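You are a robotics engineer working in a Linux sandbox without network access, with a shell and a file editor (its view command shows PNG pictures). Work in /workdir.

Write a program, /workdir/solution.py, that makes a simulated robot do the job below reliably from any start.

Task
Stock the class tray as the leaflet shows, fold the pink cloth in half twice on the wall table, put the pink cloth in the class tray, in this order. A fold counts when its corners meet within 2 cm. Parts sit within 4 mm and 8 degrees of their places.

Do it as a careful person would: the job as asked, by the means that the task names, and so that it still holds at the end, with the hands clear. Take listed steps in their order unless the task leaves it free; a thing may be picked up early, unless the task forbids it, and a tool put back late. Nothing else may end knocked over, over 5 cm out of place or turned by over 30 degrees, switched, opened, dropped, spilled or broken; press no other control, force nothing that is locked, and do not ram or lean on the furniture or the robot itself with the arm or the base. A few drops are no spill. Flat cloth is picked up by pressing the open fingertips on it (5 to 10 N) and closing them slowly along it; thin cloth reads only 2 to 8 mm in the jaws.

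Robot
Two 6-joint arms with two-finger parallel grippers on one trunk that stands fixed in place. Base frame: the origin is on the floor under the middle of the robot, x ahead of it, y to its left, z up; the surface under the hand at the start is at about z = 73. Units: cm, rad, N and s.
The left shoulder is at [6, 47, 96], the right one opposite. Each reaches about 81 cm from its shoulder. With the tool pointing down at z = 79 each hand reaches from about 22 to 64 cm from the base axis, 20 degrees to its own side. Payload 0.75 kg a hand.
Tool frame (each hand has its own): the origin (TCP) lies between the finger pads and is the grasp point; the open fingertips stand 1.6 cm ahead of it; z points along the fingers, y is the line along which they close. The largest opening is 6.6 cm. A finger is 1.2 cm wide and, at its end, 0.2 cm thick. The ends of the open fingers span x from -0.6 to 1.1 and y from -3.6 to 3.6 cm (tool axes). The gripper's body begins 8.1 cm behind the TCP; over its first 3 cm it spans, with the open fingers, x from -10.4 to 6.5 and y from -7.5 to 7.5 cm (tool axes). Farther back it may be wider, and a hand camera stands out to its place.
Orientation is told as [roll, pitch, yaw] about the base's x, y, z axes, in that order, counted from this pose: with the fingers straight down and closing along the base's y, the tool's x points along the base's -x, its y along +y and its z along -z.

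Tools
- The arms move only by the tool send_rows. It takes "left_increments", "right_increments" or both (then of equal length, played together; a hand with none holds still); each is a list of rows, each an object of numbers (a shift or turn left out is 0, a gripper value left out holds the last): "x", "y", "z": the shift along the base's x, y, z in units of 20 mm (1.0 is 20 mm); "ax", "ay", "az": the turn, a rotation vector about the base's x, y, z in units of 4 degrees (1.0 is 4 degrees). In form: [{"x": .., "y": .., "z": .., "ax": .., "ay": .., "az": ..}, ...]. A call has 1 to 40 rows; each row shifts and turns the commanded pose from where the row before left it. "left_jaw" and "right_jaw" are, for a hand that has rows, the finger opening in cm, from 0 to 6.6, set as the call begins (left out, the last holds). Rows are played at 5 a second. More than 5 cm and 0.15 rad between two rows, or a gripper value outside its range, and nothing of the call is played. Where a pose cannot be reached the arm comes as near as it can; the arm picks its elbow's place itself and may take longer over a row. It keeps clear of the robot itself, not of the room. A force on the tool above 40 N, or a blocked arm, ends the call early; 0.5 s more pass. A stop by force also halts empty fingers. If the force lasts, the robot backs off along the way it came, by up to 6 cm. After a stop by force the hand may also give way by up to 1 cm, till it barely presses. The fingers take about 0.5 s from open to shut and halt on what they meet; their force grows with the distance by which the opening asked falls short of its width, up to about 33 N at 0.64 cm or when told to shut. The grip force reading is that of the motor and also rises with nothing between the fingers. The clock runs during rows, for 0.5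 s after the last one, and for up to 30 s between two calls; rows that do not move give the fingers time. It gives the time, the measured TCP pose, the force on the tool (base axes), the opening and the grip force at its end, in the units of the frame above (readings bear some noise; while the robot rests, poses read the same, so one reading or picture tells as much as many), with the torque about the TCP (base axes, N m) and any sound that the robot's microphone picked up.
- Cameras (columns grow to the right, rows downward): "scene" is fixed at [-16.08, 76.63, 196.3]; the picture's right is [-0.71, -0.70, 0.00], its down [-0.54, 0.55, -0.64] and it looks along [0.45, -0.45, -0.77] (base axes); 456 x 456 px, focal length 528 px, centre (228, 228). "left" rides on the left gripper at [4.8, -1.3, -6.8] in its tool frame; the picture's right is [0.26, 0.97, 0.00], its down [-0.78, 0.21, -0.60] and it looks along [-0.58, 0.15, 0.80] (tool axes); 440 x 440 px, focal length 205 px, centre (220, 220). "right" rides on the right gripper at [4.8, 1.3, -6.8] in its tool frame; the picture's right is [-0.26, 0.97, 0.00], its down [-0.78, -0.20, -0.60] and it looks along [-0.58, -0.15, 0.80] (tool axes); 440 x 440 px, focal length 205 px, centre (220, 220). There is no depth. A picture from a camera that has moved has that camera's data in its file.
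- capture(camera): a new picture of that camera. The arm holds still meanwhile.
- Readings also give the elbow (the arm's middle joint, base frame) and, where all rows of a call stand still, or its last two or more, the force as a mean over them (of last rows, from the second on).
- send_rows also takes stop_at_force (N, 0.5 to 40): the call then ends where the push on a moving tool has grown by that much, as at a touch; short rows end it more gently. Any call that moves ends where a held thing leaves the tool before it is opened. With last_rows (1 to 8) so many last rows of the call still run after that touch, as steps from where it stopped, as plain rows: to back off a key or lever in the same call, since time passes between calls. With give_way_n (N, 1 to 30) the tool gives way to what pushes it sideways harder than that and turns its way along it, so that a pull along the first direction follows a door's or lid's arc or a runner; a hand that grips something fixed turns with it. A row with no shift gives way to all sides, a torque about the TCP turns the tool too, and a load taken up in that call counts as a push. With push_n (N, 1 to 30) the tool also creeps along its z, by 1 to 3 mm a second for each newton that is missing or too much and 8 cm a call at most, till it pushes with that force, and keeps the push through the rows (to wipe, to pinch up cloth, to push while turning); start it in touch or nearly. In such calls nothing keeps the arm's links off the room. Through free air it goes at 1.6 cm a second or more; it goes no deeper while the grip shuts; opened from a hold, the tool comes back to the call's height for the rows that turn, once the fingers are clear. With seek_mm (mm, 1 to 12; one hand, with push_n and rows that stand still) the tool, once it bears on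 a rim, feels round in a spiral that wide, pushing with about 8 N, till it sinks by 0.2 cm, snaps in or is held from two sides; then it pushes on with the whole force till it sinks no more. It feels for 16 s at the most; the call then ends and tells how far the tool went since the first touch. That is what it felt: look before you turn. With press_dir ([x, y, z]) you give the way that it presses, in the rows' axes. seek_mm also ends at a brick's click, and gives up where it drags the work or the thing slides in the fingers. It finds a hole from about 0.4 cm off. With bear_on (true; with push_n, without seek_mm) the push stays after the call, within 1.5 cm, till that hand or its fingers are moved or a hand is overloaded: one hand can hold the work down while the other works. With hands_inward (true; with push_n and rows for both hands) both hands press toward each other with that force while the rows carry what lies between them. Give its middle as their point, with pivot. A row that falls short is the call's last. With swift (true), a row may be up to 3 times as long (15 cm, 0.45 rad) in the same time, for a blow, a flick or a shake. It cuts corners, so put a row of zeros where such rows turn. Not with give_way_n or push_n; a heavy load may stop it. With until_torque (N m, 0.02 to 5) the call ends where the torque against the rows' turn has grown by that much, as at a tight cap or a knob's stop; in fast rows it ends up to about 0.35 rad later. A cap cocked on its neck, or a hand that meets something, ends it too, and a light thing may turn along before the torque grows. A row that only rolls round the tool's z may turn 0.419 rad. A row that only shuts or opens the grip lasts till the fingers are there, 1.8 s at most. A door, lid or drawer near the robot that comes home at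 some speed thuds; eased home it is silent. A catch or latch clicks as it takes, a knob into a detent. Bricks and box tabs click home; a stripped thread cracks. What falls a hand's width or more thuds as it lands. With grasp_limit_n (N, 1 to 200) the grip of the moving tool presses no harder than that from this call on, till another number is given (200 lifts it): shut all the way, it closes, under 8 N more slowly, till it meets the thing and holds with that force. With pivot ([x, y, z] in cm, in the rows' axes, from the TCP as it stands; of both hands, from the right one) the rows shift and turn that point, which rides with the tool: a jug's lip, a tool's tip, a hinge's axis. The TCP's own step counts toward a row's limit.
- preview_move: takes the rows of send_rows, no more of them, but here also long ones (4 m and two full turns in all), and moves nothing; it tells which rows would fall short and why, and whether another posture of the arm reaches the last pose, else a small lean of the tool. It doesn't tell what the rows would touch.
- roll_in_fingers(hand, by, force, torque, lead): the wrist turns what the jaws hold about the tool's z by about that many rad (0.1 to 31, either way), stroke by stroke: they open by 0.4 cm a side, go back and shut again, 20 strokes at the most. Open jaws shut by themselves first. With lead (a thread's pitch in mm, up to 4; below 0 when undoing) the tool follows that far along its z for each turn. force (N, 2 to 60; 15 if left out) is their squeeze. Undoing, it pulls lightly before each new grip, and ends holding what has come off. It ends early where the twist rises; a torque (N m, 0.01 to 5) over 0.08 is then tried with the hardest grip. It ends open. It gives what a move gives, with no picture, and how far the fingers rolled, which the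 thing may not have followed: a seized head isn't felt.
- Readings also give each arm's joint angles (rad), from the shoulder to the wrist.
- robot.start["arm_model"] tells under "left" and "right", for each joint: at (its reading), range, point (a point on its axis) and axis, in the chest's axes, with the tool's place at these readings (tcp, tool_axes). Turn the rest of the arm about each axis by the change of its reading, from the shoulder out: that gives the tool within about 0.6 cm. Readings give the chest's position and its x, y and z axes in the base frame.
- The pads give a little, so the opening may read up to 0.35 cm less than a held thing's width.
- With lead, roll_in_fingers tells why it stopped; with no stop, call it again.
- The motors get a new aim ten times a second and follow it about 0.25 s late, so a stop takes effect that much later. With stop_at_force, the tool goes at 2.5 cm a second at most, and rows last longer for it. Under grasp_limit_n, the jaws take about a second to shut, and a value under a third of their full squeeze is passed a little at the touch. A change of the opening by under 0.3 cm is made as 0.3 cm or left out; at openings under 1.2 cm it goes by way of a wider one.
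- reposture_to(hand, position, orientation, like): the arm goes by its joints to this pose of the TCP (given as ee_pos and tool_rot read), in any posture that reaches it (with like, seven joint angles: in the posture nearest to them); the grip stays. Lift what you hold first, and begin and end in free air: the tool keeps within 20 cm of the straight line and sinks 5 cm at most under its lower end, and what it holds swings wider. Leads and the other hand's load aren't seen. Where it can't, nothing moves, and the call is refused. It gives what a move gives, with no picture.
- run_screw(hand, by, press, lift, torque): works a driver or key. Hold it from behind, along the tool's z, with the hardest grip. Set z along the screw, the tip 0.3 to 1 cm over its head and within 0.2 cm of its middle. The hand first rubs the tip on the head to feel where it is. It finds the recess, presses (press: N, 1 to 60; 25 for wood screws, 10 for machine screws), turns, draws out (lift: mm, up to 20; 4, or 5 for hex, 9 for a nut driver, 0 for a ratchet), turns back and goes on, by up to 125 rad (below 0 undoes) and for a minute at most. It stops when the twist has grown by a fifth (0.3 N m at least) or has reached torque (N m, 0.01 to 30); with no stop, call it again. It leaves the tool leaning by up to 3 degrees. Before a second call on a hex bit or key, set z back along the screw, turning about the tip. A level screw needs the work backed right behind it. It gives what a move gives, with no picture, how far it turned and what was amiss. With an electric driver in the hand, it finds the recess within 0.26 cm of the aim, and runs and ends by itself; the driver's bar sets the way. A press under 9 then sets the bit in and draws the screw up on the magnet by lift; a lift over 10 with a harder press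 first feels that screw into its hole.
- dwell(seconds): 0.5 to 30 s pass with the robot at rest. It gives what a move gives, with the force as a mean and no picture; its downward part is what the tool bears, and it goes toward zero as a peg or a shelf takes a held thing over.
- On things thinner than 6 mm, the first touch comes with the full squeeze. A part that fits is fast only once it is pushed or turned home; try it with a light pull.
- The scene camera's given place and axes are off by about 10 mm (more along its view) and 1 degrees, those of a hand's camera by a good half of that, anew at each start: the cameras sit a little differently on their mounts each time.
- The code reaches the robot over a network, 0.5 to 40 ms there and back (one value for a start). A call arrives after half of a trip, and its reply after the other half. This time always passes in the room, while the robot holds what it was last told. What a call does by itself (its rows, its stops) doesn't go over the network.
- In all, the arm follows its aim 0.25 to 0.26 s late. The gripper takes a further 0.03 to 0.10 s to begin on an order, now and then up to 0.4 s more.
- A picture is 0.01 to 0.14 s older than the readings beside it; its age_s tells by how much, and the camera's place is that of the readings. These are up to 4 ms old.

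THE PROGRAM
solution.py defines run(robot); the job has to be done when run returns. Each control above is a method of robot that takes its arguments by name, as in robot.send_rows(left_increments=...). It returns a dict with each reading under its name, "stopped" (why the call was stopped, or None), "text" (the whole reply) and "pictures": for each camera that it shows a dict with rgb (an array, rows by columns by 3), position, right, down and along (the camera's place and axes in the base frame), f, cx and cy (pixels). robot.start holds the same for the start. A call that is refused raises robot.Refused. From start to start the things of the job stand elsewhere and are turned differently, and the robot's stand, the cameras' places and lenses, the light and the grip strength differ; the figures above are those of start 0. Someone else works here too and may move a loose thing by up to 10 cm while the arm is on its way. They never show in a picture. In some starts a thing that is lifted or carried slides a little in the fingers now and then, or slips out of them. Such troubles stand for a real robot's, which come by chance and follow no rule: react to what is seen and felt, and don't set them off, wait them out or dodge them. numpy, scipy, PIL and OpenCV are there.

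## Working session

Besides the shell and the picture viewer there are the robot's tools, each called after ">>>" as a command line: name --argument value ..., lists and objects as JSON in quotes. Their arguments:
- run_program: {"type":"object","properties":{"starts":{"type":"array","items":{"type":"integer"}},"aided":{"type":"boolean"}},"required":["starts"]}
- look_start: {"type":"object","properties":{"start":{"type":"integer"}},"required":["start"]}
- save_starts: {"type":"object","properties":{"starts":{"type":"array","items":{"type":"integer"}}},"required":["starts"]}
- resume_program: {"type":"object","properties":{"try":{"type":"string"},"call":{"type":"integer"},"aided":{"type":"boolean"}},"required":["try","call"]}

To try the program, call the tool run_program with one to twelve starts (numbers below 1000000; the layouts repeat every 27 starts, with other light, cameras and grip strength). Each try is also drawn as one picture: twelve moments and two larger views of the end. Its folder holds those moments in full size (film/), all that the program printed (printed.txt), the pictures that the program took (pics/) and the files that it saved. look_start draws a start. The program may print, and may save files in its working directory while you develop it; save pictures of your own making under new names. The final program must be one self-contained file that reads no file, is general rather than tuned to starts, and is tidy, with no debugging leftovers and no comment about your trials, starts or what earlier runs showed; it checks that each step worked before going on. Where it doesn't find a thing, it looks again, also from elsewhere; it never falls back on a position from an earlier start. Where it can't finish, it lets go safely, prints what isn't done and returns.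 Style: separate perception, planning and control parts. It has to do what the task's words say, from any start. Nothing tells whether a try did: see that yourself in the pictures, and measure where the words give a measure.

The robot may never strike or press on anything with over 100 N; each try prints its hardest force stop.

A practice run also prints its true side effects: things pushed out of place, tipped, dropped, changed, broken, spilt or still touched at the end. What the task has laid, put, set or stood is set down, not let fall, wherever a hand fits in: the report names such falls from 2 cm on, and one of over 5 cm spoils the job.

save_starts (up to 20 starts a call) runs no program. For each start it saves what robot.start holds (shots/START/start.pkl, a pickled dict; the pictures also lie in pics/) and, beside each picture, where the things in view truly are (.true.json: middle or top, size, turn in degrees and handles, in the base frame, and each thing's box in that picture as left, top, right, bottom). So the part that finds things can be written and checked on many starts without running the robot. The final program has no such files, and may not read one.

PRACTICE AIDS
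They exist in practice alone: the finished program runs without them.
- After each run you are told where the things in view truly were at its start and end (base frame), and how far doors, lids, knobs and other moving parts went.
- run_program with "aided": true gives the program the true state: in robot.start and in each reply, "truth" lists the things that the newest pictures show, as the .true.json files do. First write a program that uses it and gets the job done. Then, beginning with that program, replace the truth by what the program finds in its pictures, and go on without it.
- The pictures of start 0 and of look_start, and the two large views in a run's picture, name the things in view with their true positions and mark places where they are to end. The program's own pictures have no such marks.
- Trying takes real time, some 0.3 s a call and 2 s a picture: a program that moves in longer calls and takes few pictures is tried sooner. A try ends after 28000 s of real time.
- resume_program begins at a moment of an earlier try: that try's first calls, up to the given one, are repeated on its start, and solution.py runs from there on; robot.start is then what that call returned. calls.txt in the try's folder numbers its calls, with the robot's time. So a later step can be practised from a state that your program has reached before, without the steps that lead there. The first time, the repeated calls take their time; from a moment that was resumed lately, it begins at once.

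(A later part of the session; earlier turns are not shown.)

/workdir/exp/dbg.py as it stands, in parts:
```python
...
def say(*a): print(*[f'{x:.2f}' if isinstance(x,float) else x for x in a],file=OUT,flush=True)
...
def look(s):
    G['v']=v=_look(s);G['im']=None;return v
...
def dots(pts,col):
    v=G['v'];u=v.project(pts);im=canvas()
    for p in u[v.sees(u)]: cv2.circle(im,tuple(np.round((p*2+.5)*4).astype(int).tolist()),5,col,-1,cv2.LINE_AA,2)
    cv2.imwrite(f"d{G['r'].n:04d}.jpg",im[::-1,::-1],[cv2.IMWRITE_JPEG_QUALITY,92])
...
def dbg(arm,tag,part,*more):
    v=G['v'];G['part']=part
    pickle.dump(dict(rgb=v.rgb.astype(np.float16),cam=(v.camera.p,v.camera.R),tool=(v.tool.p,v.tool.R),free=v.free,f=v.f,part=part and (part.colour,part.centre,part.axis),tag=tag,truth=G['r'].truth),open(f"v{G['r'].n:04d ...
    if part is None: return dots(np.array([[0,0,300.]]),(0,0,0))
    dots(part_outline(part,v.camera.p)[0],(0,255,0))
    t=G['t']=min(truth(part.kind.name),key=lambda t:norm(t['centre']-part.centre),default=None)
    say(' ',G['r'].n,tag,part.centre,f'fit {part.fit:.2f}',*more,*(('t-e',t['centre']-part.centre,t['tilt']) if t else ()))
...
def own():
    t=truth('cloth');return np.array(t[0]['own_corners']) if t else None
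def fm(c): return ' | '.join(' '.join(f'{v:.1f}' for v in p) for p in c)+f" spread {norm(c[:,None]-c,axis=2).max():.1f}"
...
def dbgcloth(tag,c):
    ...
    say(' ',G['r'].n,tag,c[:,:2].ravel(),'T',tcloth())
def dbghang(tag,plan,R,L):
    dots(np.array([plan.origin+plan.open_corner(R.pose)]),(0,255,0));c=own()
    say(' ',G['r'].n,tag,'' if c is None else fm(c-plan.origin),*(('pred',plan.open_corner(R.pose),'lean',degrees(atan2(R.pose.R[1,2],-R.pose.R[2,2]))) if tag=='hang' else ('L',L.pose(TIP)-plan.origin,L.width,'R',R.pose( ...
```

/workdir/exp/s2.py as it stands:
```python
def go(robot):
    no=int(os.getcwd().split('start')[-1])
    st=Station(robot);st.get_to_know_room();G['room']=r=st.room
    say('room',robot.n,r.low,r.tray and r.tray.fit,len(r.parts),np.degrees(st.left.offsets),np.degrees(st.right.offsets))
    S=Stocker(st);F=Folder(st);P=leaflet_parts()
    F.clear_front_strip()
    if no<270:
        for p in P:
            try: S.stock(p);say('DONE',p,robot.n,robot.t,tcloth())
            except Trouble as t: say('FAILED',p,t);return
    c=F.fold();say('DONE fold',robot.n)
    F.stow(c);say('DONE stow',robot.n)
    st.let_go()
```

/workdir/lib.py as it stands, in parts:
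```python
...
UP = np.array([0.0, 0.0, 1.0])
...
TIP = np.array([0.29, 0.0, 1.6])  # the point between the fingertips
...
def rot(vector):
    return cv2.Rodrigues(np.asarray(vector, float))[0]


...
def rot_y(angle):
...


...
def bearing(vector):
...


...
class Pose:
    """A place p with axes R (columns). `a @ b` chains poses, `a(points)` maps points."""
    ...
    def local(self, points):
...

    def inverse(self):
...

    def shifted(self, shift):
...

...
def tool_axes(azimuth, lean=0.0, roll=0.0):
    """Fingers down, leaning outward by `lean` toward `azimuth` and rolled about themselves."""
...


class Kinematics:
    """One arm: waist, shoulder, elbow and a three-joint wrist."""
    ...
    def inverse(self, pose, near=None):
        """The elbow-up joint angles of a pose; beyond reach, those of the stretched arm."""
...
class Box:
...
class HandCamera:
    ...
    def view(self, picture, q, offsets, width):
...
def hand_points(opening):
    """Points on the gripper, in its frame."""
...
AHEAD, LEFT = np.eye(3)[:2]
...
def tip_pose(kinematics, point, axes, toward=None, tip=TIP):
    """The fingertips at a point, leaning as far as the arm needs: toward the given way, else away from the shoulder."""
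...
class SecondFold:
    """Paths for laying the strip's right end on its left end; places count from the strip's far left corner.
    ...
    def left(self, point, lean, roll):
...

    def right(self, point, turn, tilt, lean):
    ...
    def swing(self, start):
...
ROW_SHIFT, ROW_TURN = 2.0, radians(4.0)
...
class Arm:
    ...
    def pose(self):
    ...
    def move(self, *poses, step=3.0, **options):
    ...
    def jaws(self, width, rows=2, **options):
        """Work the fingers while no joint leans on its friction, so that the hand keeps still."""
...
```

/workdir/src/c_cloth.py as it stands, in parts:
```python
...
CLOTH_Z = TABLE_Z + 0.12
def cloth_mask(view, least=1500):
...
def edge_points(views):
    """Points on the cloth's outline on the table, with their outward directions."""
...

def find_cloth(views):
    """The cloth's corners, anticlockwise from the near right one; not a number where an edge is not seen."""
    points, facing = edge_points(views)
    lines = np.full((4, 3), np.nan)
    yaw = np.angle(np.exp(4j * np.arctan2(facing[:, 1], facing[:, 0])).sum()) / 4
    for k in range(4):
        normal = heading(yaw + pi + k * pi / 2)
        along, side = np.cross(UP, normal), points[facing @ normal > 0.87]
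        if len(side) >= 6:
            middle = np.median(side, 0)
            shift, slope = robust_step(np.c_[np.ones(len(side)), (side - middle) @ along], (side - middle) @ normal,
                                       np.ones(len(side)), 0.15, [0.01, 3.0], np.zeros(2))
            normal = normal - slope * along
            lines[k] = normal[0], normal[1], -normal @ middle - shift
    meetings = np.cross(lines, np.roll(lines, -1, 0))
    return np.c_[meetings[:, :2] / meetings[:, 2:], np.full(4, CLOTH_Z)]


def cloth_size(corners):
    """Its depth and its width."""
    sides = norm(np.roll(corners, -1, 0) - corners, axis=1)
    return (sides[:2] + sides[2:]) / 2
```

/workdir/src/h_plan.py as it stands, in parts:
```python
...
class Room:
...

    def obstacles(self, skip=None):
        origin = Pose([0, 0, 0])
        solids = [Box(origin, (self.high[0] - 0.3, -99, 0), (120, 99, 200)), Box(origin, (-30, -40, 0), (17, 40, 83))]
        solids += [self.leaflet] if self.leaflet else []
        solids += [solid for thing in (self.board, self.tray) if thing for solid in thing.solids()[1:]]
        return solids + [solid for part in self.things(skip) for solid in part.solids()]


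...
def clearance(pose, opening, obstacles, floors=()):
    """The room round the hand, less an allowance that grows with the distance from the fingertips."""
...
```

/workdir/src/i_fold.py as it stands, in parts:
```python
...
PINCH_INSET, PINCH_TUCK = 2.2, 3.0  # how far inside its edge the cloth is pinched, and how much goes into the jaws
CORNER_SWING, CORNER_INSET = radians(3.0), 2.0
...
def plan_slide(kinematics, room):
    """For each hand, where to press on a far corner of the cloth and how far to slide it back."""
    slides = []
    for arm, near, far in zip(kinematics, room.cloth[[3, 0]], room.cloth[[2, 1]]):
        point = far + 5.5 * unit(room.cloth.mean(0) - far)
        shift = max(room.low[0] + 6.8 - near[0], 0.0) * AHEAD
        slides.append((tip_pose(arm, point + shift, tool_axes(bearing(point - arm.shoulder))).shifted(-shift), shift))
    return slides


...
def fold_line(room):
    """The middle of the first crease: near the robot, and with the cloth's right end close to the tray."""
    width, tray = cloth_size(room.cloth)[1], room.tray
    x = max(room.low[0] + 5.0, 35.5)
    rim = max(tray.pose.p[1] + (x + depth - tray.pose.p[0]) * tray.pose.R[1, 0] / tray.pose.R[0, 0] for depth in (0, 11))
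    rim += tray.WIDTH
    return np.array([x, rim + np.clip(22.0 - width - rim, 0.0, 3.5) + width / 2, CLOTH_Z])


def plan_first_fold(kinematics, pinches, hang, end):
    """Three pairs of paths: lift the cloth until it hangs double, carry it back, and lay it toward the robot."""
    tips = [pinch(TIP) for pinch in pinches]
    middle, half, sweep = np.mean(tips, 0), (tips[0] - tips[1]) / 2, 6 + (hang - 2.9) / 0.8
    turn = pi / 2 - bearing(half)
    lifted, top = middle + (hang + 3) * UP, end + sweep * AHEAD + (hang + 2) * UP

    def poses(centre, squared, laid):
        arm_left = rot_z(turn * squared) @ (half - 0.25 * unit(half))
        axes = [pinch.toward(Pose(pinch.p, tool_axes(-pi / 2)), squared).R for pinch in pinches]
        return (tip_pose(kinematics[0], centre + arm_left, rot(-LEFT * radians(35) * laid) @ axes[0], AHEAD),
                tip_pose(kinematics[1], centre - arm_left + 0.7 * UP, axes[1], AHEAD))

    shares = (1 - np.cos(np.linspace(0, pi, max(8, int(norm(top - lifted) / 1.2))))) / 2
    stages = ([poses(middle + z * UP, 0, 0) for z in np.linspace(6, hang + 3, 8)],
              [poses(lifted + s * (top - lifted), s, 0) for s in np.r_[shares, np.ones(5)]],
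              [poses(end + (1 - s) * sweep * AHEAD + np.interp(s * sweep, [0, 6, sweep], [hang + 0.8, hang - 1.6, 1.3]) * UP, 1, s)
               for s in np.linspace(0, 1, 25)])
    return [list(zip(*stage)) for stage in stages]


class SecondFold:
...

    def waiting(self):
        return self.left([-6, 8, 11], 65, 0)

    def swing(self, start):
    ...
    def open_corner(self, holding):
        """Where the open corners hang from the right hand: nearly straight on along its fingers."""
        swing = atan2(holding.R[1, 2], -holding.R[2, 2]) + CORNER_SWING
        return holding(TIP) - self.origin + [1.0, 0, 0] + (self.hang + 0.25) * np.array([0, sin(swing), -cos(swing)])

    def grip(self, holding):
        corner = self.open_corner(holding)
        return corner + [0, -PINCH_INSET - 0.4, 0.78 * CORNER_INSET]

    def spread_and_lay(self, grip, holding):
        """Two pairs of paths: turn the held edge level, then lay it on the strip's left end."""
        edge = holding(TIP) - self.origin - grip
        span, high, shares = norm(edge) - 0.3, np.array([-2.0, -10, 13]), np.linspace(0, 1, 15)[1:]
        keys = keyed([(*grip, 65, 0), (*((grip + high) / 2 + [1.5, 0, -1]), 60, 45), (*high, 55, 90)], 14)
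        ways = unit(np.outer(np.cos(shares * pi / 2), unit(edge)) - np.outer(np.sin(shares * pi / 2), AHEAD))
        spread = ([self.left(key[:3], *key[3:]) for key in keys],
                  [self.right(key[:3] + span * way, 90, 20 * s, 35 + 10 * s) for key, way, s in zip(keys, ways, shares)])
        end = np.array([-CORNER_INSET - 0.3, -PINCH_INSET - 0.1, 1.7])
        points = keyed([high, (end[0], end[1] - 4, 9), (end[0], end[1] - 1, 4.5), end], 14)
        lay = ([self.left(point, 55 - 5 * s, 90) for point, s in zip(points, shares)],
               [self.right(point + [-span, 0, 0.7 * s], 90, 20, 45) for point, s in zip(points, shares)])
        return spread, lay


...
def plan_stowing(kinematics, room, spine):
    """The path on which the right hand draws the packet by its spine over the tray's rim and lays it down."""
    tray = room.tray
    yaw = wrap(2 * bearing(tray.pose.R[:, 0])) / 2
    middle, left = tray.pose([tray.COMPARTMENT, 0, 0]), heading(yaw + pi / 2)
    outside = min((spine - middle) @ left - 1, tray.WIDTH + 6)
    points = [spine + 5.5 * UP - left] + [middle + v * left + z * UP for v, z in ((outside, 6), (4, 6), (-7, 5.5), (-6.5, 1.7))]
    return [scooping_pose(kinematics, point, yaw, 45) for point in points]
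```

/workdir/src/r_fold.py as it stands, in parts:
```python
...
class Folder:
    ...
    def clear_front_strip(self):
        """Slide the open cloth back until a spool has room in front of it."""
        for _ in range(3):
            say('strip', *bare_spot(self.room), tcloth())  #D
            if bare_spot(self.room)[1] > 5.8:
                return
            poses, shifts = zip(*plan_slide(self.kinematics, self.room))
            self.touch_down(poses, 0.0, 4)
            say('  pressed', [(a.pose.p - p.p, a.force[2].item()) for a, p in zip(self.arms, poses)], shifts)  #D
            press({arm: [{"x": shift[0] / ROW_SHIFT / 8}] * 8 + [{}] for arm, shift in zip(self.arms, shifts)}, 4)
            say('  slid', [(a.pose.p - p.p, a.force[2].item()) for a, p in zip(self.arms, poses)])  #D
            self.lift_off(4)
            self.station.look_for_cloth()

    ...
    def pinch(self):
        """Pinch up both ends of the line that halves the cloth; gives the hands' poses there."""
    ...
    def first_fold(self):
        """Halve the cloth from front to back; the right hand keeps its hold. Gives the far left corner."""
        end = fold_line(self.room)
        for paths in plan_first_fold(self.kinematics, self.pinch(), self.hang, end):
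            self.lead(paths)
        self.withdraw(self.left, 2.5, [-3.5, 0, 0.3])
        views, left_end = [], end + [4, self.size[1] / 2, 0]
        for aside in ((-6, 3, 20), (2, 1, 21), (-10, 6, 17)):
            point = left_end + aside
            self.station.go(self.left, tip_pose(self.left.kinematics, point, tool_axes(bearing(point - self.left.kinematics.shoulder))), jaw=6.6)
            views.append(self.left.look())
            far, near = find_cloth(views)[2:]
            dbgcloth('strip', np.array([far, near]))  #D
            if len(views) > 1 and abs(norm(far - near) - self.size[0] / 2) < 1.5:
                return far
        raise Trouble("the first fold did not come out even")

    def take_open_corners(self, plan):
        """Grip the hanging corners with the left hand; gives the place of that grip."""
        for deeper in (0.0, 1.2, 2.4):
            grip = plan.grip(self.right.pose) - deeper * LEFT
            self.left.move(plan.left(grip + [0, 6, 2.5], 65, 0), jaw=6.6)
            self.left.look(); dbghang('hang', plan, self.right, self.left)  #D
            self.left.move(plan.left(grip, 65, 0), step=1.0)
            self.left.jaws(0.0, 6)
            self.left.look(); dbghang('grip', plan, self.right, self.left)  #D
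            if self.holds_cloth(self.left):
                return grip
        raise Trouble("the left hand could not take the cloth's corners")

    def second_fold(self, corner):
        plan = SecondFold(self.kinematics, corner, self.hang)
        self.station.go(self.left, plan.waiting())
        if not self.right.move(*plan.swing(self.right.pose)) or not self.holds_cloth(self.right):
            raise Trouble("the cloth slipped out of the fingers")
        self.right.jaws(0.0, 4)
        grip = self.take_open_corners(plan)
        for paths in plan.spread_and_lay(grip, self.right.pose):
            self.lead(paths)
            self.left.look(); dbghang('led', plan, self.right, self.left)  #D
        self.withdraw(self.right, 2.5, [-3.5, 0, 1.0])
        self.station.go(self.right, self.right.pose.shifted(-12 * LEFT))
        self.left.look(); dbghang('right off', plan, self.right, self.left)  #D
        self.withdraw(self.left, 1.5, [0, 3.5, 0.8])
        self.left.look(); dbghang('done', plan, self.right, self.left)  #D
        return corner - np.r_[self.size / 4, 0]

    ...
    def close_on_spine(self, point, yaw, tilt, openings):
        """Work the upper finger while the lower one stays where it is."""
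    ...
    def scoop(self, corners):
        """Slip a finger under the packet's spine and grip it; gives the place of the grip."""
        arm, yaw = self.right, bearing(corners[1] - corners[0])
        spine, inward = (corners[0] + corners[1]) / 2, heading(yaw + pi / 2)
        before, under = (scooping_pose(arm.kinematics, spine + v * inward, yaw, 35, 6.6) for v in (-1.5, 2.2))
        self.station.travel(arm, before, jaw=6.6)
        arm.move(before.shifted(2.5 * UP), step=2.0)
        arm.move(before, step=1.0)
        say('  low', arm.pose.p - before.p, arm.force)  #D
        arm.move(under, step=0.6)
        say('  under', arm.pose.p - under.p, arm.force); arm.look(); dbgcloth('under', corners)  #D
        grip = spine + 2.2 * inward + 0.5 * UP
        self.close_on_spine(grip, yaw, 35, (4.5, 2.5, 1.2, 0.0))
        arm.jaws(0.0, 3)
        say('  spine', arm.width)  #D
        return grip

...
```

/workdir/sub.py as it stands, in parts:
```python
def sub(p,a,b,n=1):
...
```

```bash
cd /workdir && cat src/b_view.py && cat > t31.py <<'E'
from lib import *
from scipy.spatial import cKDTree
np.set_printoptions(precision=2,suppress=True,linewidth=200)
K=[Kinematics('left'),Kinematics('right')]
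for corner in ([46.4,8.5],[46.4,12.5],[48,17],[48,21.5]):
    P=SecondFold(K,np.array(corner),10.85);R=P.right(np.array([-7,-9,19]),90,0,35)
    print(corner,K[0].inverse(P.left(np.array([-6,1.5,14]),65,0)))
    for az,lean,side in ((180,20,0),(180,20,20),(180,10,30),(165,10,30),(165,0,40),(180,0,45),(170,10,45)):
        L=tip_pose(K[0],P.origin+[10,-1.5,15],rot(-AHEAD*radians(side))@tool_axes(radians(az),radians(lean)),-LEFT,np.array([4.8,-1.3,-6.8]))
        d=cKDTree(L(hand_points(6.6))).query(R(hand_points(0)))[0].min()
        c=L.local(P.origin+[-6,-1.5,10.3])-[4.8,-1.3,-6.8]
        px=220+205*np.array([[.26,.97,0],[-.78,.21,-.6]])@c/(np.array([-.58,.15,.8])@c)
        print('  ',az,lean,side,K[0].inverse(L),f'gap {d:.1f}',px,L(hand_points(6.6)).min(0)-P.origin,L(hand_points(6.6)).max(0)-P.origin,L.R[:,2])
E
python t31.py
```

```text
# ======================================================================================
# Perception: pictures, edges and the hand cameras
# ======================================================================================

class View:
    """A picture with the camera's pose (axes: right, down, along) and the pixels that can be used."""

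    def __init__(self, picture, gains=1.0):
        self.rgb = cv2.GaussianBlur(picture["rgb"].astype(np.float32), (0, 0), 0.7) * np.float32(gains)
        self.camera = Pose(picture["position"], np.c_[picture["right"], picture["down"], picture["along"]])
        self.f = picture["f"]
        self.centre = np.array([picture["cx"], picture["cy"]]) - 0.5
        self.free = np.zeros(self.rgb.shape[:2], np.uint8)
        self.free[3:-3, 3:-3] = 1
        self.q = self.tool = None

    def project(self, points):
        local = self.camera.local(points)
        return local[..., :2] / np.maximum(local[..., 2:], 0.05) * self.f + self.centre

    def rays(self, pixels):
        flat = (np.asarray(pixels, float) - self.centre) / self.f
        return np.concatenate([flat, np.ones_like(flat[..., :1])], -1) @ self.camera.R.T

    def on_level(self, pixels, z):
        rays = self.rays(pixels)
        return self.camera.p + rays * ((z - self.camera.p[2]) / np.minimum(rays[..., 2:], -0.02))

    def sample(self, pixels, image=None, method=cv2.INTER_LINEAR):
        image = self.rgb if image is None else image
        grid = np.clip(pixels, -9, 999).astype(np.float32)
        if grid.size == 0:
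            return np.zeros(grid.shape[:-1] + image.shape[2:], image.dtype)
        values = cv2.remap(image, grid.reshape(-1, grid.shape[-2], 2), None, method, borderMode=cv2.BORDER_REPLICATE)
        return values.reshape(grid.shape[:-1] + image.shape[2:])

    def sees(self, pixels):
        return self.sample(pixels, self.free, cv2.INTER_NEAREST) > 0

    def hide(self, points):
        """Leave out the pixels within the outline of these points."""
        if self.camera.local(points)[:, 2].min() > 0.5:
            cv2.fillConvexPoly(self.free, cv2.convexHull(self.project(points).astype(np.int32)), 0)

    def without(self, parts):
        view = copy(self)
        view.free = self.free.copy()
        for part in parts:
            view.hide(part.hull(0.25))
        return view

    def normals(self, points, tangents, toward):
        """Pixels of edge points and the edges' normals in the picture, on the side of `toward`."""
        pixels = self.project(points)
        along = unit(self.project(points + 0.01 * tangents) - pixels)
        normals = np.c_[-along[:, 1], along[:, 0]]
        side = ((self.project(points + 0.01 * toward) - pixels) * normals).sum(1, keepdims=True)
        return pixels, np.where(side < 0, -normals, normals)

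    def profiles(self, pixels, normals, reach, image=None):
        """The picture along each normal, at half-pixel steps from -reach - 1 to reach + 1."""
        steps = np.arange(-reach - 1, reach + 1.01, 0.5)
        line = pixels[:, None] + normals[:, None] * steps[:, None]
        beside = (normals[:, ::-1] * [-1, 1])[:, None]
        return sum(self.sample(line + k * beside, image) for k in (-1, 0, 1)) / 3

    def slopes(self, points, normals):
        """How many pixels each point moves along its normal for each cm that it shifts."""
        local = self.camera.local(points)
        depth = np.maximum(local[:, 2:], 0.5)
        inward = -(normals * local[:, :2]).sum(1, keepdims=True) / depth
        return np.c_[normals, inward] * self.f / depth @ self.camera.R.T


def rises(profiles):
    return profiles[:, 2:] - profiles[:, :-2]


def peaks(scores, spread=None):
    """Offset (pixels) and height of the peak in each row of scores; `spread` favours near ones."""
    steps = (np.arange(scores.shape[1]) - (scores.shape[1] - 1) / 2) / 2
    weighted = scores if spread is None else scores * np.exp(-0.5 * (steps / spread) ** 2)
    best = np.argmax(weighted[:, 1:-1], 1) + 1
    before, at, after = (scores[np.arange(len(best)), best + k] for k in (-1, 0, 1))
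    between = np.clip(0.5 * (before - after) / np.minimum(before - 2 * at + after, -1e-6), -1, 1)
    return steps[best] + 0.5 * between, at


def robust_step(slopes, misses, weights, scale, stiffness, pull):
    """The parameter step that explains the misses, with outliers damped and a spring toward `pull`."""
    step, spring = np.zeros(slopes.shape[1]), np.diag(np.square(stiffness))
    for width in (4 * scale, 2 * scale, scale, scale):
        w = weights / (1 + ((misses - slopes @ step) / width) ** 2)
        step = np.linalg.solve(slopes.T @ (slopes * w[:, None]) + spring, slopes.T @ (w * misses) + spring @ pull)
    return step


def chroma(rgb):
    """Log ratios of red and of blue to green; they change little with the light's strength."""
    logs = np.log(rgb + np.float32(6))
    return logs[..., 0] - logs[..., 1], logs[..., 2] - logs[..., 1]


class HandCamera:
    """Knows where one hand's camera truly sits, from the sight of its own fingers."""

    FAR_EDGE, NEAR_EDGE = np.array([-0.352, 0.094, -1.0]), np.array([0.21, 0.413, -1.0])

    def __init__(self, kinematics):
        self.kinematics = kinematics
        self.told = self.mount = None
        self.gains = np.ones(3)

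    @staticmethod
    def tip_corners(side, width):
        return (np.array([-0.192, side * (width / 2 + 0.01), 1.615]),
                np.array([0.775, side * (width / 2 + 0.01), 1.605]),
                np.array([0.775, side * (width / 2 + 0.236), 1.605]))

    def finger_edges(self, width):
        edges = []
        for side in (1, -1):
            far, inner, outer = self.tip_corners(side, width)
            far_edge, near_edge = self.FAR_EDGE * [1, side, 1], self.NEAR_EDGE * [1, side, 1]
            edges += [(far + t * far_edge, far_edge, [-1, 0, 0]) for t in np.linspace(0.3, 4.5, 12)]
            edges += [(outer + t * near_edge, near_edge, [1, 0, 0]) for t in np.linspace(0.3, 2.0, 8)]
            edges += [(far + t * (inner - far), inner - far, [0, 0, 1]) for t in np.linspace(0.25, 0.75, 4)]
        return [np.array(column, float) for column in zip(*edges)]

    def find_mount(self, pictures, tools, width):
        """Fit the mount to the outline of the open fingers in pictures taken at the read tool poses."""
        views = [View(picture) for picture in pictures]
        mounts = [tool.inverse() @ view.camera for tool, view in zip(tools, views)]
        self.told = Pose(np.mean([m.p for m in mounts], 0), Rotation.from_matrix([m.R for m in mounts]).mean().as_matrix())
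        view = views[0]
        brightness = np.median([v.rgb.mean(2) for v in views], 0).astype(np.float32)
        points, tangents, outward = self.finger_edges(width)
        error = np.zeros(6)
        for reach in (30, 30, 20, 12, 7, 4, 2, 2):
            view.camera = Pose(self.told.p + error[:3], rot(error[3:]) @ self.told.R)
            pixels, normals = view.normals(points, tangents, outward)
            misses, strength = peaks(rises(view.profiles(pixels, normals, reach, brightness)))
            slopes = -view.slopes(points, normals)
            slopes = np.c_[slopes, np.cross(points - view.camera.p, slopes)]
            weights = np.clip((strength - 5) / 15, 0, 1) * view.sees(pixels)
            error += robust_step(slopes, misses, weights, max(0.3, reach / 3), [0.5] * 3 + [60] * 3, -error)
        self.mount = Pose(self.told.p + error[:3], rot(error[3:]) @ self.told.R)
        return np.median(abs(misses)) < 0.6

    def view(self, picture, q, offsets, width):
        view = View(picture, self.gains)
        view.q = self.kinematics.inverse(view.camera @ self.told.inverse(), q)
        self.place(view, offsets)
        hidden = np.zeros_like(view.free)
        for side in (1, -1):
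            far, inner, outer = self.tip_corners(side, width)
            flip = np.array([1, side, 1])
            bulge = outer + flip * np.array([[0.9, 1.8, -4.2], [1.3, 3.6, -4.6], [1.2, 5.5, -5.5], [-1.5, 5.5, -8.0]])
            outline = np.vstack([far, inner, outer, far + 9.5 * flip * self.FAR_EDGE, inner + [1.0, 0, -5.0], bulge])
            cv2.fillConvexPoly(hidden, cv2.convexHull(view.project(view.tool(outline)).astype(np.int32)), 1)
        view.free &= 1 - cv2.dilate(hidden, np.ones((7, 7), np.uint8))
        return view

    def place(self, view, offsets):
        view.tool = self.kinematics.forward(view.q + offsets)
        view.camera = view.tool @ self.mount


[46.4, 8.5] [0.47 0.51 1.96 1.64 0.95 0.76]
   180 20 0 [ 0.54  1.1   0.66  0.91  1.38 -2.94] gap 8.7 [119.5  293.01] [-3.84 -9.69  8.87] [14.79 13.86 31.14] [-0.34 -0.7  -0.63]
   180 20 20 [ 0.54  1.1   0.66  0.91  1.38 -2.94] gap 8.7 [119.5  293.01] [-3.84 -9.69  8.87] [14.79 13.86 31.14] [-0.34 -0.7  -0.63]
   180 10 30 [ 0.62  1.07  0.66  0.57  1.28 -2.7 ] gap 6.0 [126.74 327.05] [-4.74 -9.63  7.28] [12.32  9.82 32.71] [-0.17 -0.51 -0.84]
   165 10 30 [ 0.61  1.04  0.72  0.51  1.28 -2.96] gap 7.3 [190.08 334.67] [-5.22 -8.25  6.62] [12.68 10.81 31.94] [-0.17 -0.45 -0.88]
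   165 0 40 [0.61 0.92 1.03 0.75 0.89 3.09] gap 7.3 [170.15 396.75] [-5.67 -9.78  6.26] [12.08 12.66 30.57] [-0.   -0.64 -0.77]
   180 0 45 [ 0.61  0.93  1.02  0.85  0.88 -2.99] gap 5.4 [ 87.69 395.39] [ -5.2  -10.9    7.43] [11.7  11.86 30.2 ] [-0.   -0.71 -0.71]
   170 10 45 [ 0.57  0.99  0.9   0.82  1.12 -3.13] gap 7.7 [153.01 343.63] [-5.18 -9.67  7.38] [12.58 13.46 30.33] [-0.17 -0.68 -0.72]
[46.4, 12.5] [0.37 0.48 2.03 1.58 1.01 0.72]
   180 20 0 [ 0.54  1.06  0.67  0.62  1.5  -2.77] gap 7.8 [140.36 282.46] [-3.84 -9.05  8.12] [14.79  9.95 33.44] [-0.34 -0.47 -0.81]
   180 20 20 [ 0.54  1.06  0.67  0.62  1.5  -2.77] gap 7.8 [140.36 282.46] [-3.84 -9.05  8.12] [14.79  9.95 33.44] [-0.34 -0.47 -0.81]
   180 10 30 [ 0.56  0.95  0.9   0.57  1.22 -2.81] gap 5.9 [128.05 326.52] [-4.74 -9.55  7.25] [12.32  9.58 32.79] [-0.17 -0.49 -0.85]
   165 10 30 [ 0.56  0.93  0.95  0.53  1.21 -3.07] gap 7.3 [190.08 334.67] [-5.22 -8.25  6.62] [12.68 10.81 31.94] [-0.17 -0.45 -0.88]
   165 0 40 [0.55 0.84 1.2  0.8  0.87 2.97] gap 7.3 [170.15 396.75] [-5.67 -9.78  6.26] [12.08 12.66 30.57] [-0.   -0.64 -0.77]
   180 0 45 [ 0.54  0.84  1.18  0.91  0.88 -3.12] gap 5.4 [ 87.69 395.39] [ -5.2  -10.9    7.43] [11.7  11.86 30.2 ] [-0.   -0.71 -0.71]
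   170 10 45 [0.51 0.9  1.07 0.85 1.11 3.03] gap 7.7 [153.01 343.63] [-5.18 -9.67  7.38] [12.58 13.46 30.33] [-0.17 -0.68 -0.72]
[48, 17] [0.24 0.48 2.02 1.48 1.08 0.72]
   180 20 0 [ 0.48  1.05  0.66  0.51  1.58 -2.77] gap 6.9 [148.52 280.15] [-3.84 -8.87  8.02] [14.79  8.11 33.85] [-0.34 -0.37 -0.86]
   180 20 20 [ 0.48  1.05  0.66  0.51  1.58 -2.77] gap 6.9 [148.52 280.15] [-3.84 -8.87  8.02] [14.79  8.11 33.85] [-0.34 -0.37 -0.86]
   180 10 30 [ 0.48  0.91  0.98  0.58  1.23 -2.9 ] gap 5.9 [128.05 326.52] [-4.74 -9.55  7.25] [12.32  9.58 32.79] [-0.17 -0.49 -0.85]
   165 10 30 [0.47 0.89 1.02 0.54 1.22 3.12] gap 7.3 [190.08 334.67] [-5.22 -8.25  6.62] [12.68 10.81 31.94] [-0.17 -0.45 -0.88]
   165 0 40 [0.46 0.81 1.25 0.82 0.91 2.87] gap 7.3 [170.15 396.75] [-5.67 -9.78  6.26] [12.08 12.66 30.57] [-0.   -0.64 -0.77]
   180 0 45 [0.46 0.82 1.23 0.92 0.92 3.08] gap 5.4 [ 87.69 395.39] [ -5.2  -10.9    7.43] [11.7  11.86 30.2 ] [-0.   -0.71 -0.71]
   170 10 45 [0.43 0.87 1.12 0.85 1.15 2.96] gap 7.7 [153.01 343.63] [-5.18 -9.67  7.38] [12.58 13.46 30.33] [-0.17 -0.68 -0.72]
[48, 21.5] [0.12 0.46 2.05 1.4  1.15 0.69]
   180 20 0 [ 0.48  1.04  0.66  0.24  1.71 -2.68] gap 4.9 [168.97 278.62] [ -3.84 -10.09   8.21] [14.79  5.25 33.63] [-0.34 -0.08 -0.94]
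   180 20 20 [ 0.42  0.95  0.86  0.45  1.54 -2.84] gap 6.7 [152.   279.46] [-3.84 -9.09  8.  ] [14.79  7.27 33.95] [-0.34 -0.32 -0.88]
   180 10 30 [ 0.4   0.83  1.13  0.59  1.21 -3.  ] gap 6.0 [128.05 326.52] [-4.74 -9.55  7.25] [12.32  9.58 32.79] [-0.17 -0.49 -0.85]
   165 10 30 [0.4  0.82 1.16 0.55 1.19 3.02] gap 7.4 [190.08 334.67] [-5.22 -8.25  6.62] [12.68 10.81 31.94] [-0.17 -0.45 -0.88]
   165 0 40 [0.38 0.76 1.36 0.84 0.93 2.76] gap 7.4 [170.15 396.75] [-5.67 -9.78  6.26] [12.08 12.66 30.57] [-0.   -0.64 -0.77]
   180 0 45 [0.38 0.76 1.35 0.95 0.95 2.97] gap 5.4 [ 87.69 395.39] [ -5.2  -10.9    7.43] [11.7  11.86 30.2 ] [-0.   -0.71 -0.71]
   170 10 45 [0.35 0.81 1.24 0.85 1.17 2.86] gap 8.0 [153.01 343.63] [-5.18 -9.67  7.38] [12.58 13.46 30.33] [-0.17 -0.68 -0.72]
```

```bash
cd /workdir && cat > t31.py <<'E'
from lib import *
from scipy.spatial import cKDTree
np.set_printoptions(precision=2,suppress=True,linewidth=200)
K=[Kinematics('left'),Kinematics('right')]
for corner in ([46.4,8.5],[48,21.5]):
    P=SecondFold(K,np.array(corner),10.85);start=Pose(P.origin+[-10.8,-31,3.6],tool_axes(-pi/2));S=P.swing(start)
    print(corner,K[0].inverse(P.left(np.array([-6,1.5,14]),65,0)))
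    print(np.array([K[1].inverse(p) for p in S[::4]+S[-1:]]))
    for tip,az,lean in (((-18,1,13.5),0,10),((-20,2,12),0,10),((-20,2,12),0,20),((-20,2,12),-10,20),((-19,2,11),-10,30)):
        L=tip_pose(K[0],P.origin+tip,tool_axes(radians(az),radians(lean)))
        d=[cKDTree(L(hand_points(6.6))).query(R(hand_points(0)))[0].min() for R in S]
        def px(p):
            c=L.local(P.origin+p)-[4.8,-1.3,-6.8]
            return (220+205*np.array([[.26,.97,0],[-.78,.21,-.6]])@c/(np.array([-.58,.15,.8])@c)).round()
        print('  ',az,lean,K[0].inverse(L),f'gap {min(d):.1f} {d[-1]:.1f}','cam',L([4.8,-1.3,-6.8])-P.origin,px([-6,-1.5,10.3]),px([0,0,0]),px([-13,0,0]),L(hand_points(6.6)).min(0))
E
python t31.py
```

```text
[46.4, 8.5] [0.47 0.51 1.96 1.64 0.95 0.76]
[[ 0.69  0.48  1.94  0.    0.72  2.26]
 [ 0.67  0.44  1.86  0.    0.85  2.24]
 [ 0.66  0.45  1.69  0.    1.    1.97]
 [ 0.66  0.49  1.51  0.03  1.13  1.52]
 [ 0.67  0.53  1.35  0.12  1.17  0.8 ]
 [ 0.71  0.56  1.25  0.22  1.16  0.2 ]
 [ 0.75  0.57  1.23  0.32  1.09 -0.35]
 [ 0.79  0.51  1.37  0.5   0.9  -0.91]
 [ 0.8   0.5   1.4   0.56  0.86 -1.06]]
   0 10 [ 1.1   0.34  1.73 -0.19  1.    1.2 ] gap 5.5 5.5 cam [-23.9   -0.3   20.99] [166. 260.] [188. 224.] [206. 147.] [20.18  2.   86.37]
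   0 10 [ 1.14  0.32  1.83 -0.2   0.93  1.25] gap 7.6 7.6 cam [-25.9    0.7   19.49] [151. 282.] [178. 239.] [192. 168.] [18.18  3.   84.87]
   0 20 [ 1.22  0.3   1.9  -0.43  0.87  1.49] gap 8.5 8.5 cam [-27.11   0.7   18.35] [157. 258.] [184. 213.] [196. 145.] [14.5   3.   84.74]
   -10 20 [ 1.21  0.27  1.94 -0.43  0.79  1.31] gap 8.3 8.3 cam [-27.23   1.95  18.35] [180. 264.] [206. 218.] [207. 150.] [13.99  3.22 84.74]
   -10 30 [ 1.26  0.29  2.02 -0.74  0.71  1.63] gap 10.3 10.3 cam [-27.21   2.13  16.02] [182. 247.] [210. 195.] [212. 124.] [11.43  3.52 83.62]
[48, 21.5] [0.12 0.46 2.05 1.4  1.15 0.69]
[[ 0.87  0.73  1.44  0.    0.97  2.44]
 [ 0.85  0.72  1.34  0.    1.09  2.42]
 [ 0.83  0.77  1.12  0.    1.25  2.14]
 [ 0.82  0.88  0.8   0.02  1.44  1.69]
 [ 0.82  0.89  0.7   0.1   1.35  0.98]
 [ 0.85  0.9   0.67  0.19  1.22  0.37]
 [ 0.88  0.91  0.67  0.3   1.08 -0.2 ]
 [ 0.92  0.92  0.67  0.4   1.02 -0.67]
 [ 0.93  0.91  0.68  0.43  0.99 -0.79]]
   0 10 [ 0.87  0.06  2.14 -0.18  0.83  0.99] gap 6.4 6.4 cam [-23.9   -0.3   20.99] [166. 260.] [188. 224.] [206. 147.] [21.78 15.   86.37]
   0 10 [ 0.9   0.04  2.24 -0.2   0.77  1.04] gap 8.3 8.3 cam [-25.9    0.7   19.49] [151. 282.] [178. 239.] [192. 168.] [19.78 16.   84.87]
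   0 20 [ 1.01  0.    2.33 -0.48  0.68  1.36] gap 8.8 8.8 cam [-27.11   0.7   18.35] [157. 258.] [184. 213.] [196. 145.] [16.1  16.   84.74]
   -10 20 [ 0.98 -0.03  2.36 -0.45  0.61  1.15] gap 8.6 8.6 cam [-27.23   1.95  18.35] [180. 264.] [206. 218.] [207. 150.] [15.59 16.22 84.74]
   -10 30 [ 1.04  0.    2.45 -0.9   0.51  1.63] gap 10.4 10.4 cam [-27.21   2.13  16.02] [182. 247.] [210. 195.] [212. 124.] [13.03 16.52 83.62]
```

```bash
cd /workdir && cat sub.py && python - <<'E'
from sub import *
sub('src/c_cloth.py','''def find_cloth(views):
    """The cloth's corners, anticlockwise from the near right one; not a number where an edge is not seen."""
    points, facing = edge_points(views)
''','''def find_cloth(views, middle=UP, radius=np.inf):
    """The cloth's corners, anticlockwise from the near right one; not a number where an edge is not seen."""
    points, facing = edge_points(views)
    within = norm(points - middle, axis=1) < radius
    points, facing = points[within], facing[within]
''')
sub('src/c_cloth.py','''def cloth_size(corners):''','''def find_hanging_corner(view, near):
    """The leftmost point of cloth that hangs round a point, seen from the robot's side; None if there is none."""
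    rays = view.rays(np.argwhere(cloth_mask(view) & view.free)[:, ::-1])
    points = view.camera.p + rays * (near[0] - view.camera.p[0]) / np.maximum(rays[:, :1], 0.02)
    points = points[(abs(points - near) < (1, 7, 7.5)).all(1) & (points[:, 2] > near[2] - 2.5)]
    return points[np.argsort(points[:, 1])[-4:]].mean(0) if len(points) > 100 else None


def cloth_size(corners):''')
sub('src/i_fold.py','''        slides.append((tip_pose(arm, point + shift, tool_axes(bearing(point - arm.shoulder))).shifted(-shift), shift))
''','''        for lean in np.radians(np.arange(0, 45, 5)):
            end = tip_pose(arm, point + shift, rot_y(-lean) @ tool_axes(bearing(point - arm.shoulder)))
            if clearance(end, 0.0, room.fixtures()) > 1.5:
                break
        slides.append((end.shifted(-shift), shift - 0.6 * arm.sign * LEFT))
''')
sub('src/h_plan.py','''    def obstacles(self, skip=None):
        origin = Pose([0, 0, 0])
        solids = [Box(origin, (self.high[0] - 0.3, -99, 0), (120, 99, 200)), Box(origin, (-30, -40, 0), (17, 40, 83))]
        solids += [self.leaflet] if self.leaflet else []
        solids += [solid''','''    def fixtures(self):
        """The wall, the robot's own deck and the leaflet."""
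        origin = Pose([0, 0, 0])
        solids = [Box(origin, (self.high[0] - 0.3, -99, 0), (120, 99, 200)), Box(origin, (-30, -40, 0), (17, 40, 83))]
        return solids + ([self.leaflet] if self.leaflet else [])

    def obstacles(self, skip=None):
        solids = self.fixtures() + [solid''')
sub('src/i_fold.py','''    """The middle of the first crease: near the robot, and with the cloth's right end close to the tray."""''','''    """The middle of the first crease, near the robot and close to the tray, and how far the right hand must stay up."""''')
sub('src/i_fold.py','''    return np.array([x, rim + np.clip(22.0 - width - rim, 0.0, 3.5) + width / 2, CLOTH_Z])
''','''    left_end = min(rim + 3.5 + width, 21.5)
    return np.array([x, left_end - width / 2, CLOTH_Z]), np.interp(left_end - width - rim, (0, 2), (2.2, 0.7))
''')
sub('src/i_fold.py','def plan_first_fold(kinematics, pinches, hang, end):','def plan_first_fold(kinematics, pinches, hang, end, rise):')
sub('src/i_fold.py','centre - arm_left + 0.7 * UP,','centre - arm_left + (0.7 + (rise - 0.7) * laid) * UP,')
sub('src/i_fold.py','''    def waiting(self):
        return self.left([-6, 8, 11], 65, 0)
''','''    def watching(self):
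        """The left hand's pose for seeing the hanging corners from the side."""
        return tip_pose(self.kinematics[0], self.origin + [-19.5, 2, 12.5], tool_axes(radians(-10), radians(15)))
''')
sub('src/i_fold.py','''        return holding(TIP) - self.origin + [1.0, 0, 0] + (self.hang + 0.25) * np.array([0, sin(swing), -cos(swing)])

    def grip(self, holding):
        corner = self.open_corner(holding)
        return corner + [0, -PINCH_INSET - 0.4, 0.78 * CORNER_INSET]
''','''        return holding(TIP) + [0.7, 0, 0] + (self.hang + 0.25) * np.array([0, sin(swing), -cos(swing)])

    def grip(self, corner):
        return corner - self.origin + [0, -PINCH_INSET - 0.6, 0.78 * CORNER_INSET]
''')
sub('src/i_fold.py','90, 20 * s, 35 + 10 * s)','90, 20 * s, 35 - 7 * s)')
sub('src/i_fold.py','90, 20, 45) for point','90, 20, 28 - 3 * s) for point')
sub('src/i_fold.py','end = np.array([-CORNER_INSET - 0.3, -PINCH_INSET - 0.1, 1.7])','end = np.array([-CORNER_INSET - 0.5, -PINCH_INSET + 0.1, 1.7])')
sub('src/i_fold.py','((outside, 6), (4, 6), (-7, 5.5), (-6.5, 1.7))','((outside, 6), (4, 6), (-5.5, 5.5), (-5.0, 1.7))')
sub('src/r_fold.py','''[{"x": shift[0] / ROW_SHIFT / 8}] * 8''','''[dict(zip("xyz", (shift / ROW_SHIFT / 8).tolist()))] * 8''')
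sub('src/r_fold.py','''        end = fold_line(self.room)
        for paths in plan_first_fold(self.kinematics, self.pinch(), self.hang, end):''','''        pinches = self.pinch()
        end, rise = fold_line(self.room)
        for paths in plan_first_fold(self.kinematics, pinches, self.hang, end, rise):''')
sub('src/r_fold.py','''        for deeper in (0.0, 1.2, 2.4):
            grip = plan.grip(self.right.pose) - deeper * LEFT
            self.left.move(plan.left(grip + [0, 6, 2.5], 65, 0), jaw=6.6)
            self.left.look(); dbghang('hang', plan, self.right, self.left)  #D
''','''        view, expected = self.left.look(), plan.open_corner(self.right.pose)
        lying, hanging = find_cloth([view], plan.origin, 7.0)[2], find_hanging_corner(view, expected)
        dbgside(plan, lying, hanging, expected, self.right)  #D
        if norm(lying - plan.origin) < 4:
            plan.origin[:2] = lying[:2]
        for deeper in (0.0, 1.2, 2.4):
            grip = plan.grip(expected if hanging is None else hanging) - deeper * LEFT
            self.left.move(plan.left(grip + [-2, 9, 3.5], 45, 0), plan.left(grip + [0, 6, 2.5], 65, 0), jaw=6.6)
            self.left.look(); dbghang('hang', plan, self.right, self.left)  #D
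''')
sub('src/r_fold.py','plan.waiting()','plan.watching()')
sub('src/r_fold.py','''yaw, 35, 6.6) for v''','''yaw, G['tilt'], 6.6) for v''')
sub('src/r_fold.py','''        self.close_on_spine(grip, yaw, 35, (4.5, 2.5, 1.2, 0.0))
        arm.jaws(0.0, 3)
        say('  spine', arm.width)  #D''','''        for opening, rise in ((4.5, 0.3), (2.5, 0.7), (1.2, 1.0), (0.0, 1.0)):
            self.close_on_spine(grip + rise * G['rise'] * UP, yaw, G['tilt'], [opening])
        arm.jaws(0.0, 3)
        say('  spine', arm.width); arm.look(); dbgcloth('shut', corners)  #D''')
s=open('exp/dbg.py').read()
s=s[:s.index('def dbghang')]+'''def dbghang(tag,plan,R,L):
    dots(np.array([plan.open_corner(R.pose)]),(0,255,0));c=own()
    say(' ',G['r'].n,tag,'' if c is None else fm(c-plan.origin),'L',L.pose(TIP)-plan.origin,L.width,'R',R.pose(TIP)-plan.origin)
def dbgside(plan,lying,hanging,expected,R):
    dbg(None,'side',None);dots(np.array([expected]),(0,255,0));dots(np.nan_to_num([lying]),(255,0,0));c=own()
    if hanging is not None: dots(np.array([hanging]),(0,255,255))
    say(' ',G['r'].n,'side','' if c is None else fm(c-plan.origin),'lying',lying-plan.origin,'hanging',hanging is not None and hanging-plan.origin,'pred',expected-plan.origin)
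'''
open('exp/dbg.py','w').write(s)
sub('exp/s2.py',"    st=Station","    G['tilt'],G['rise']=((35,0),(55,1.2))[no%2]\n    st=Station")
E
python build.py exp/dbg.py exp/s2.py
```

```text
def sub(p,a,b,n=1):
    s=open(p).read();assert s.count(a)>=1,(p,a[:60]);open(p,'w').write(s.replace(a,b) if n==0 else s.replace(a,b,n))
def cut(p,a,b,new):
    s=open(p).read();i=s.index(a);j=s.index(b,i+1) if b else len(s);open(p,'w').write(s[:i]+new+s[j:])
```

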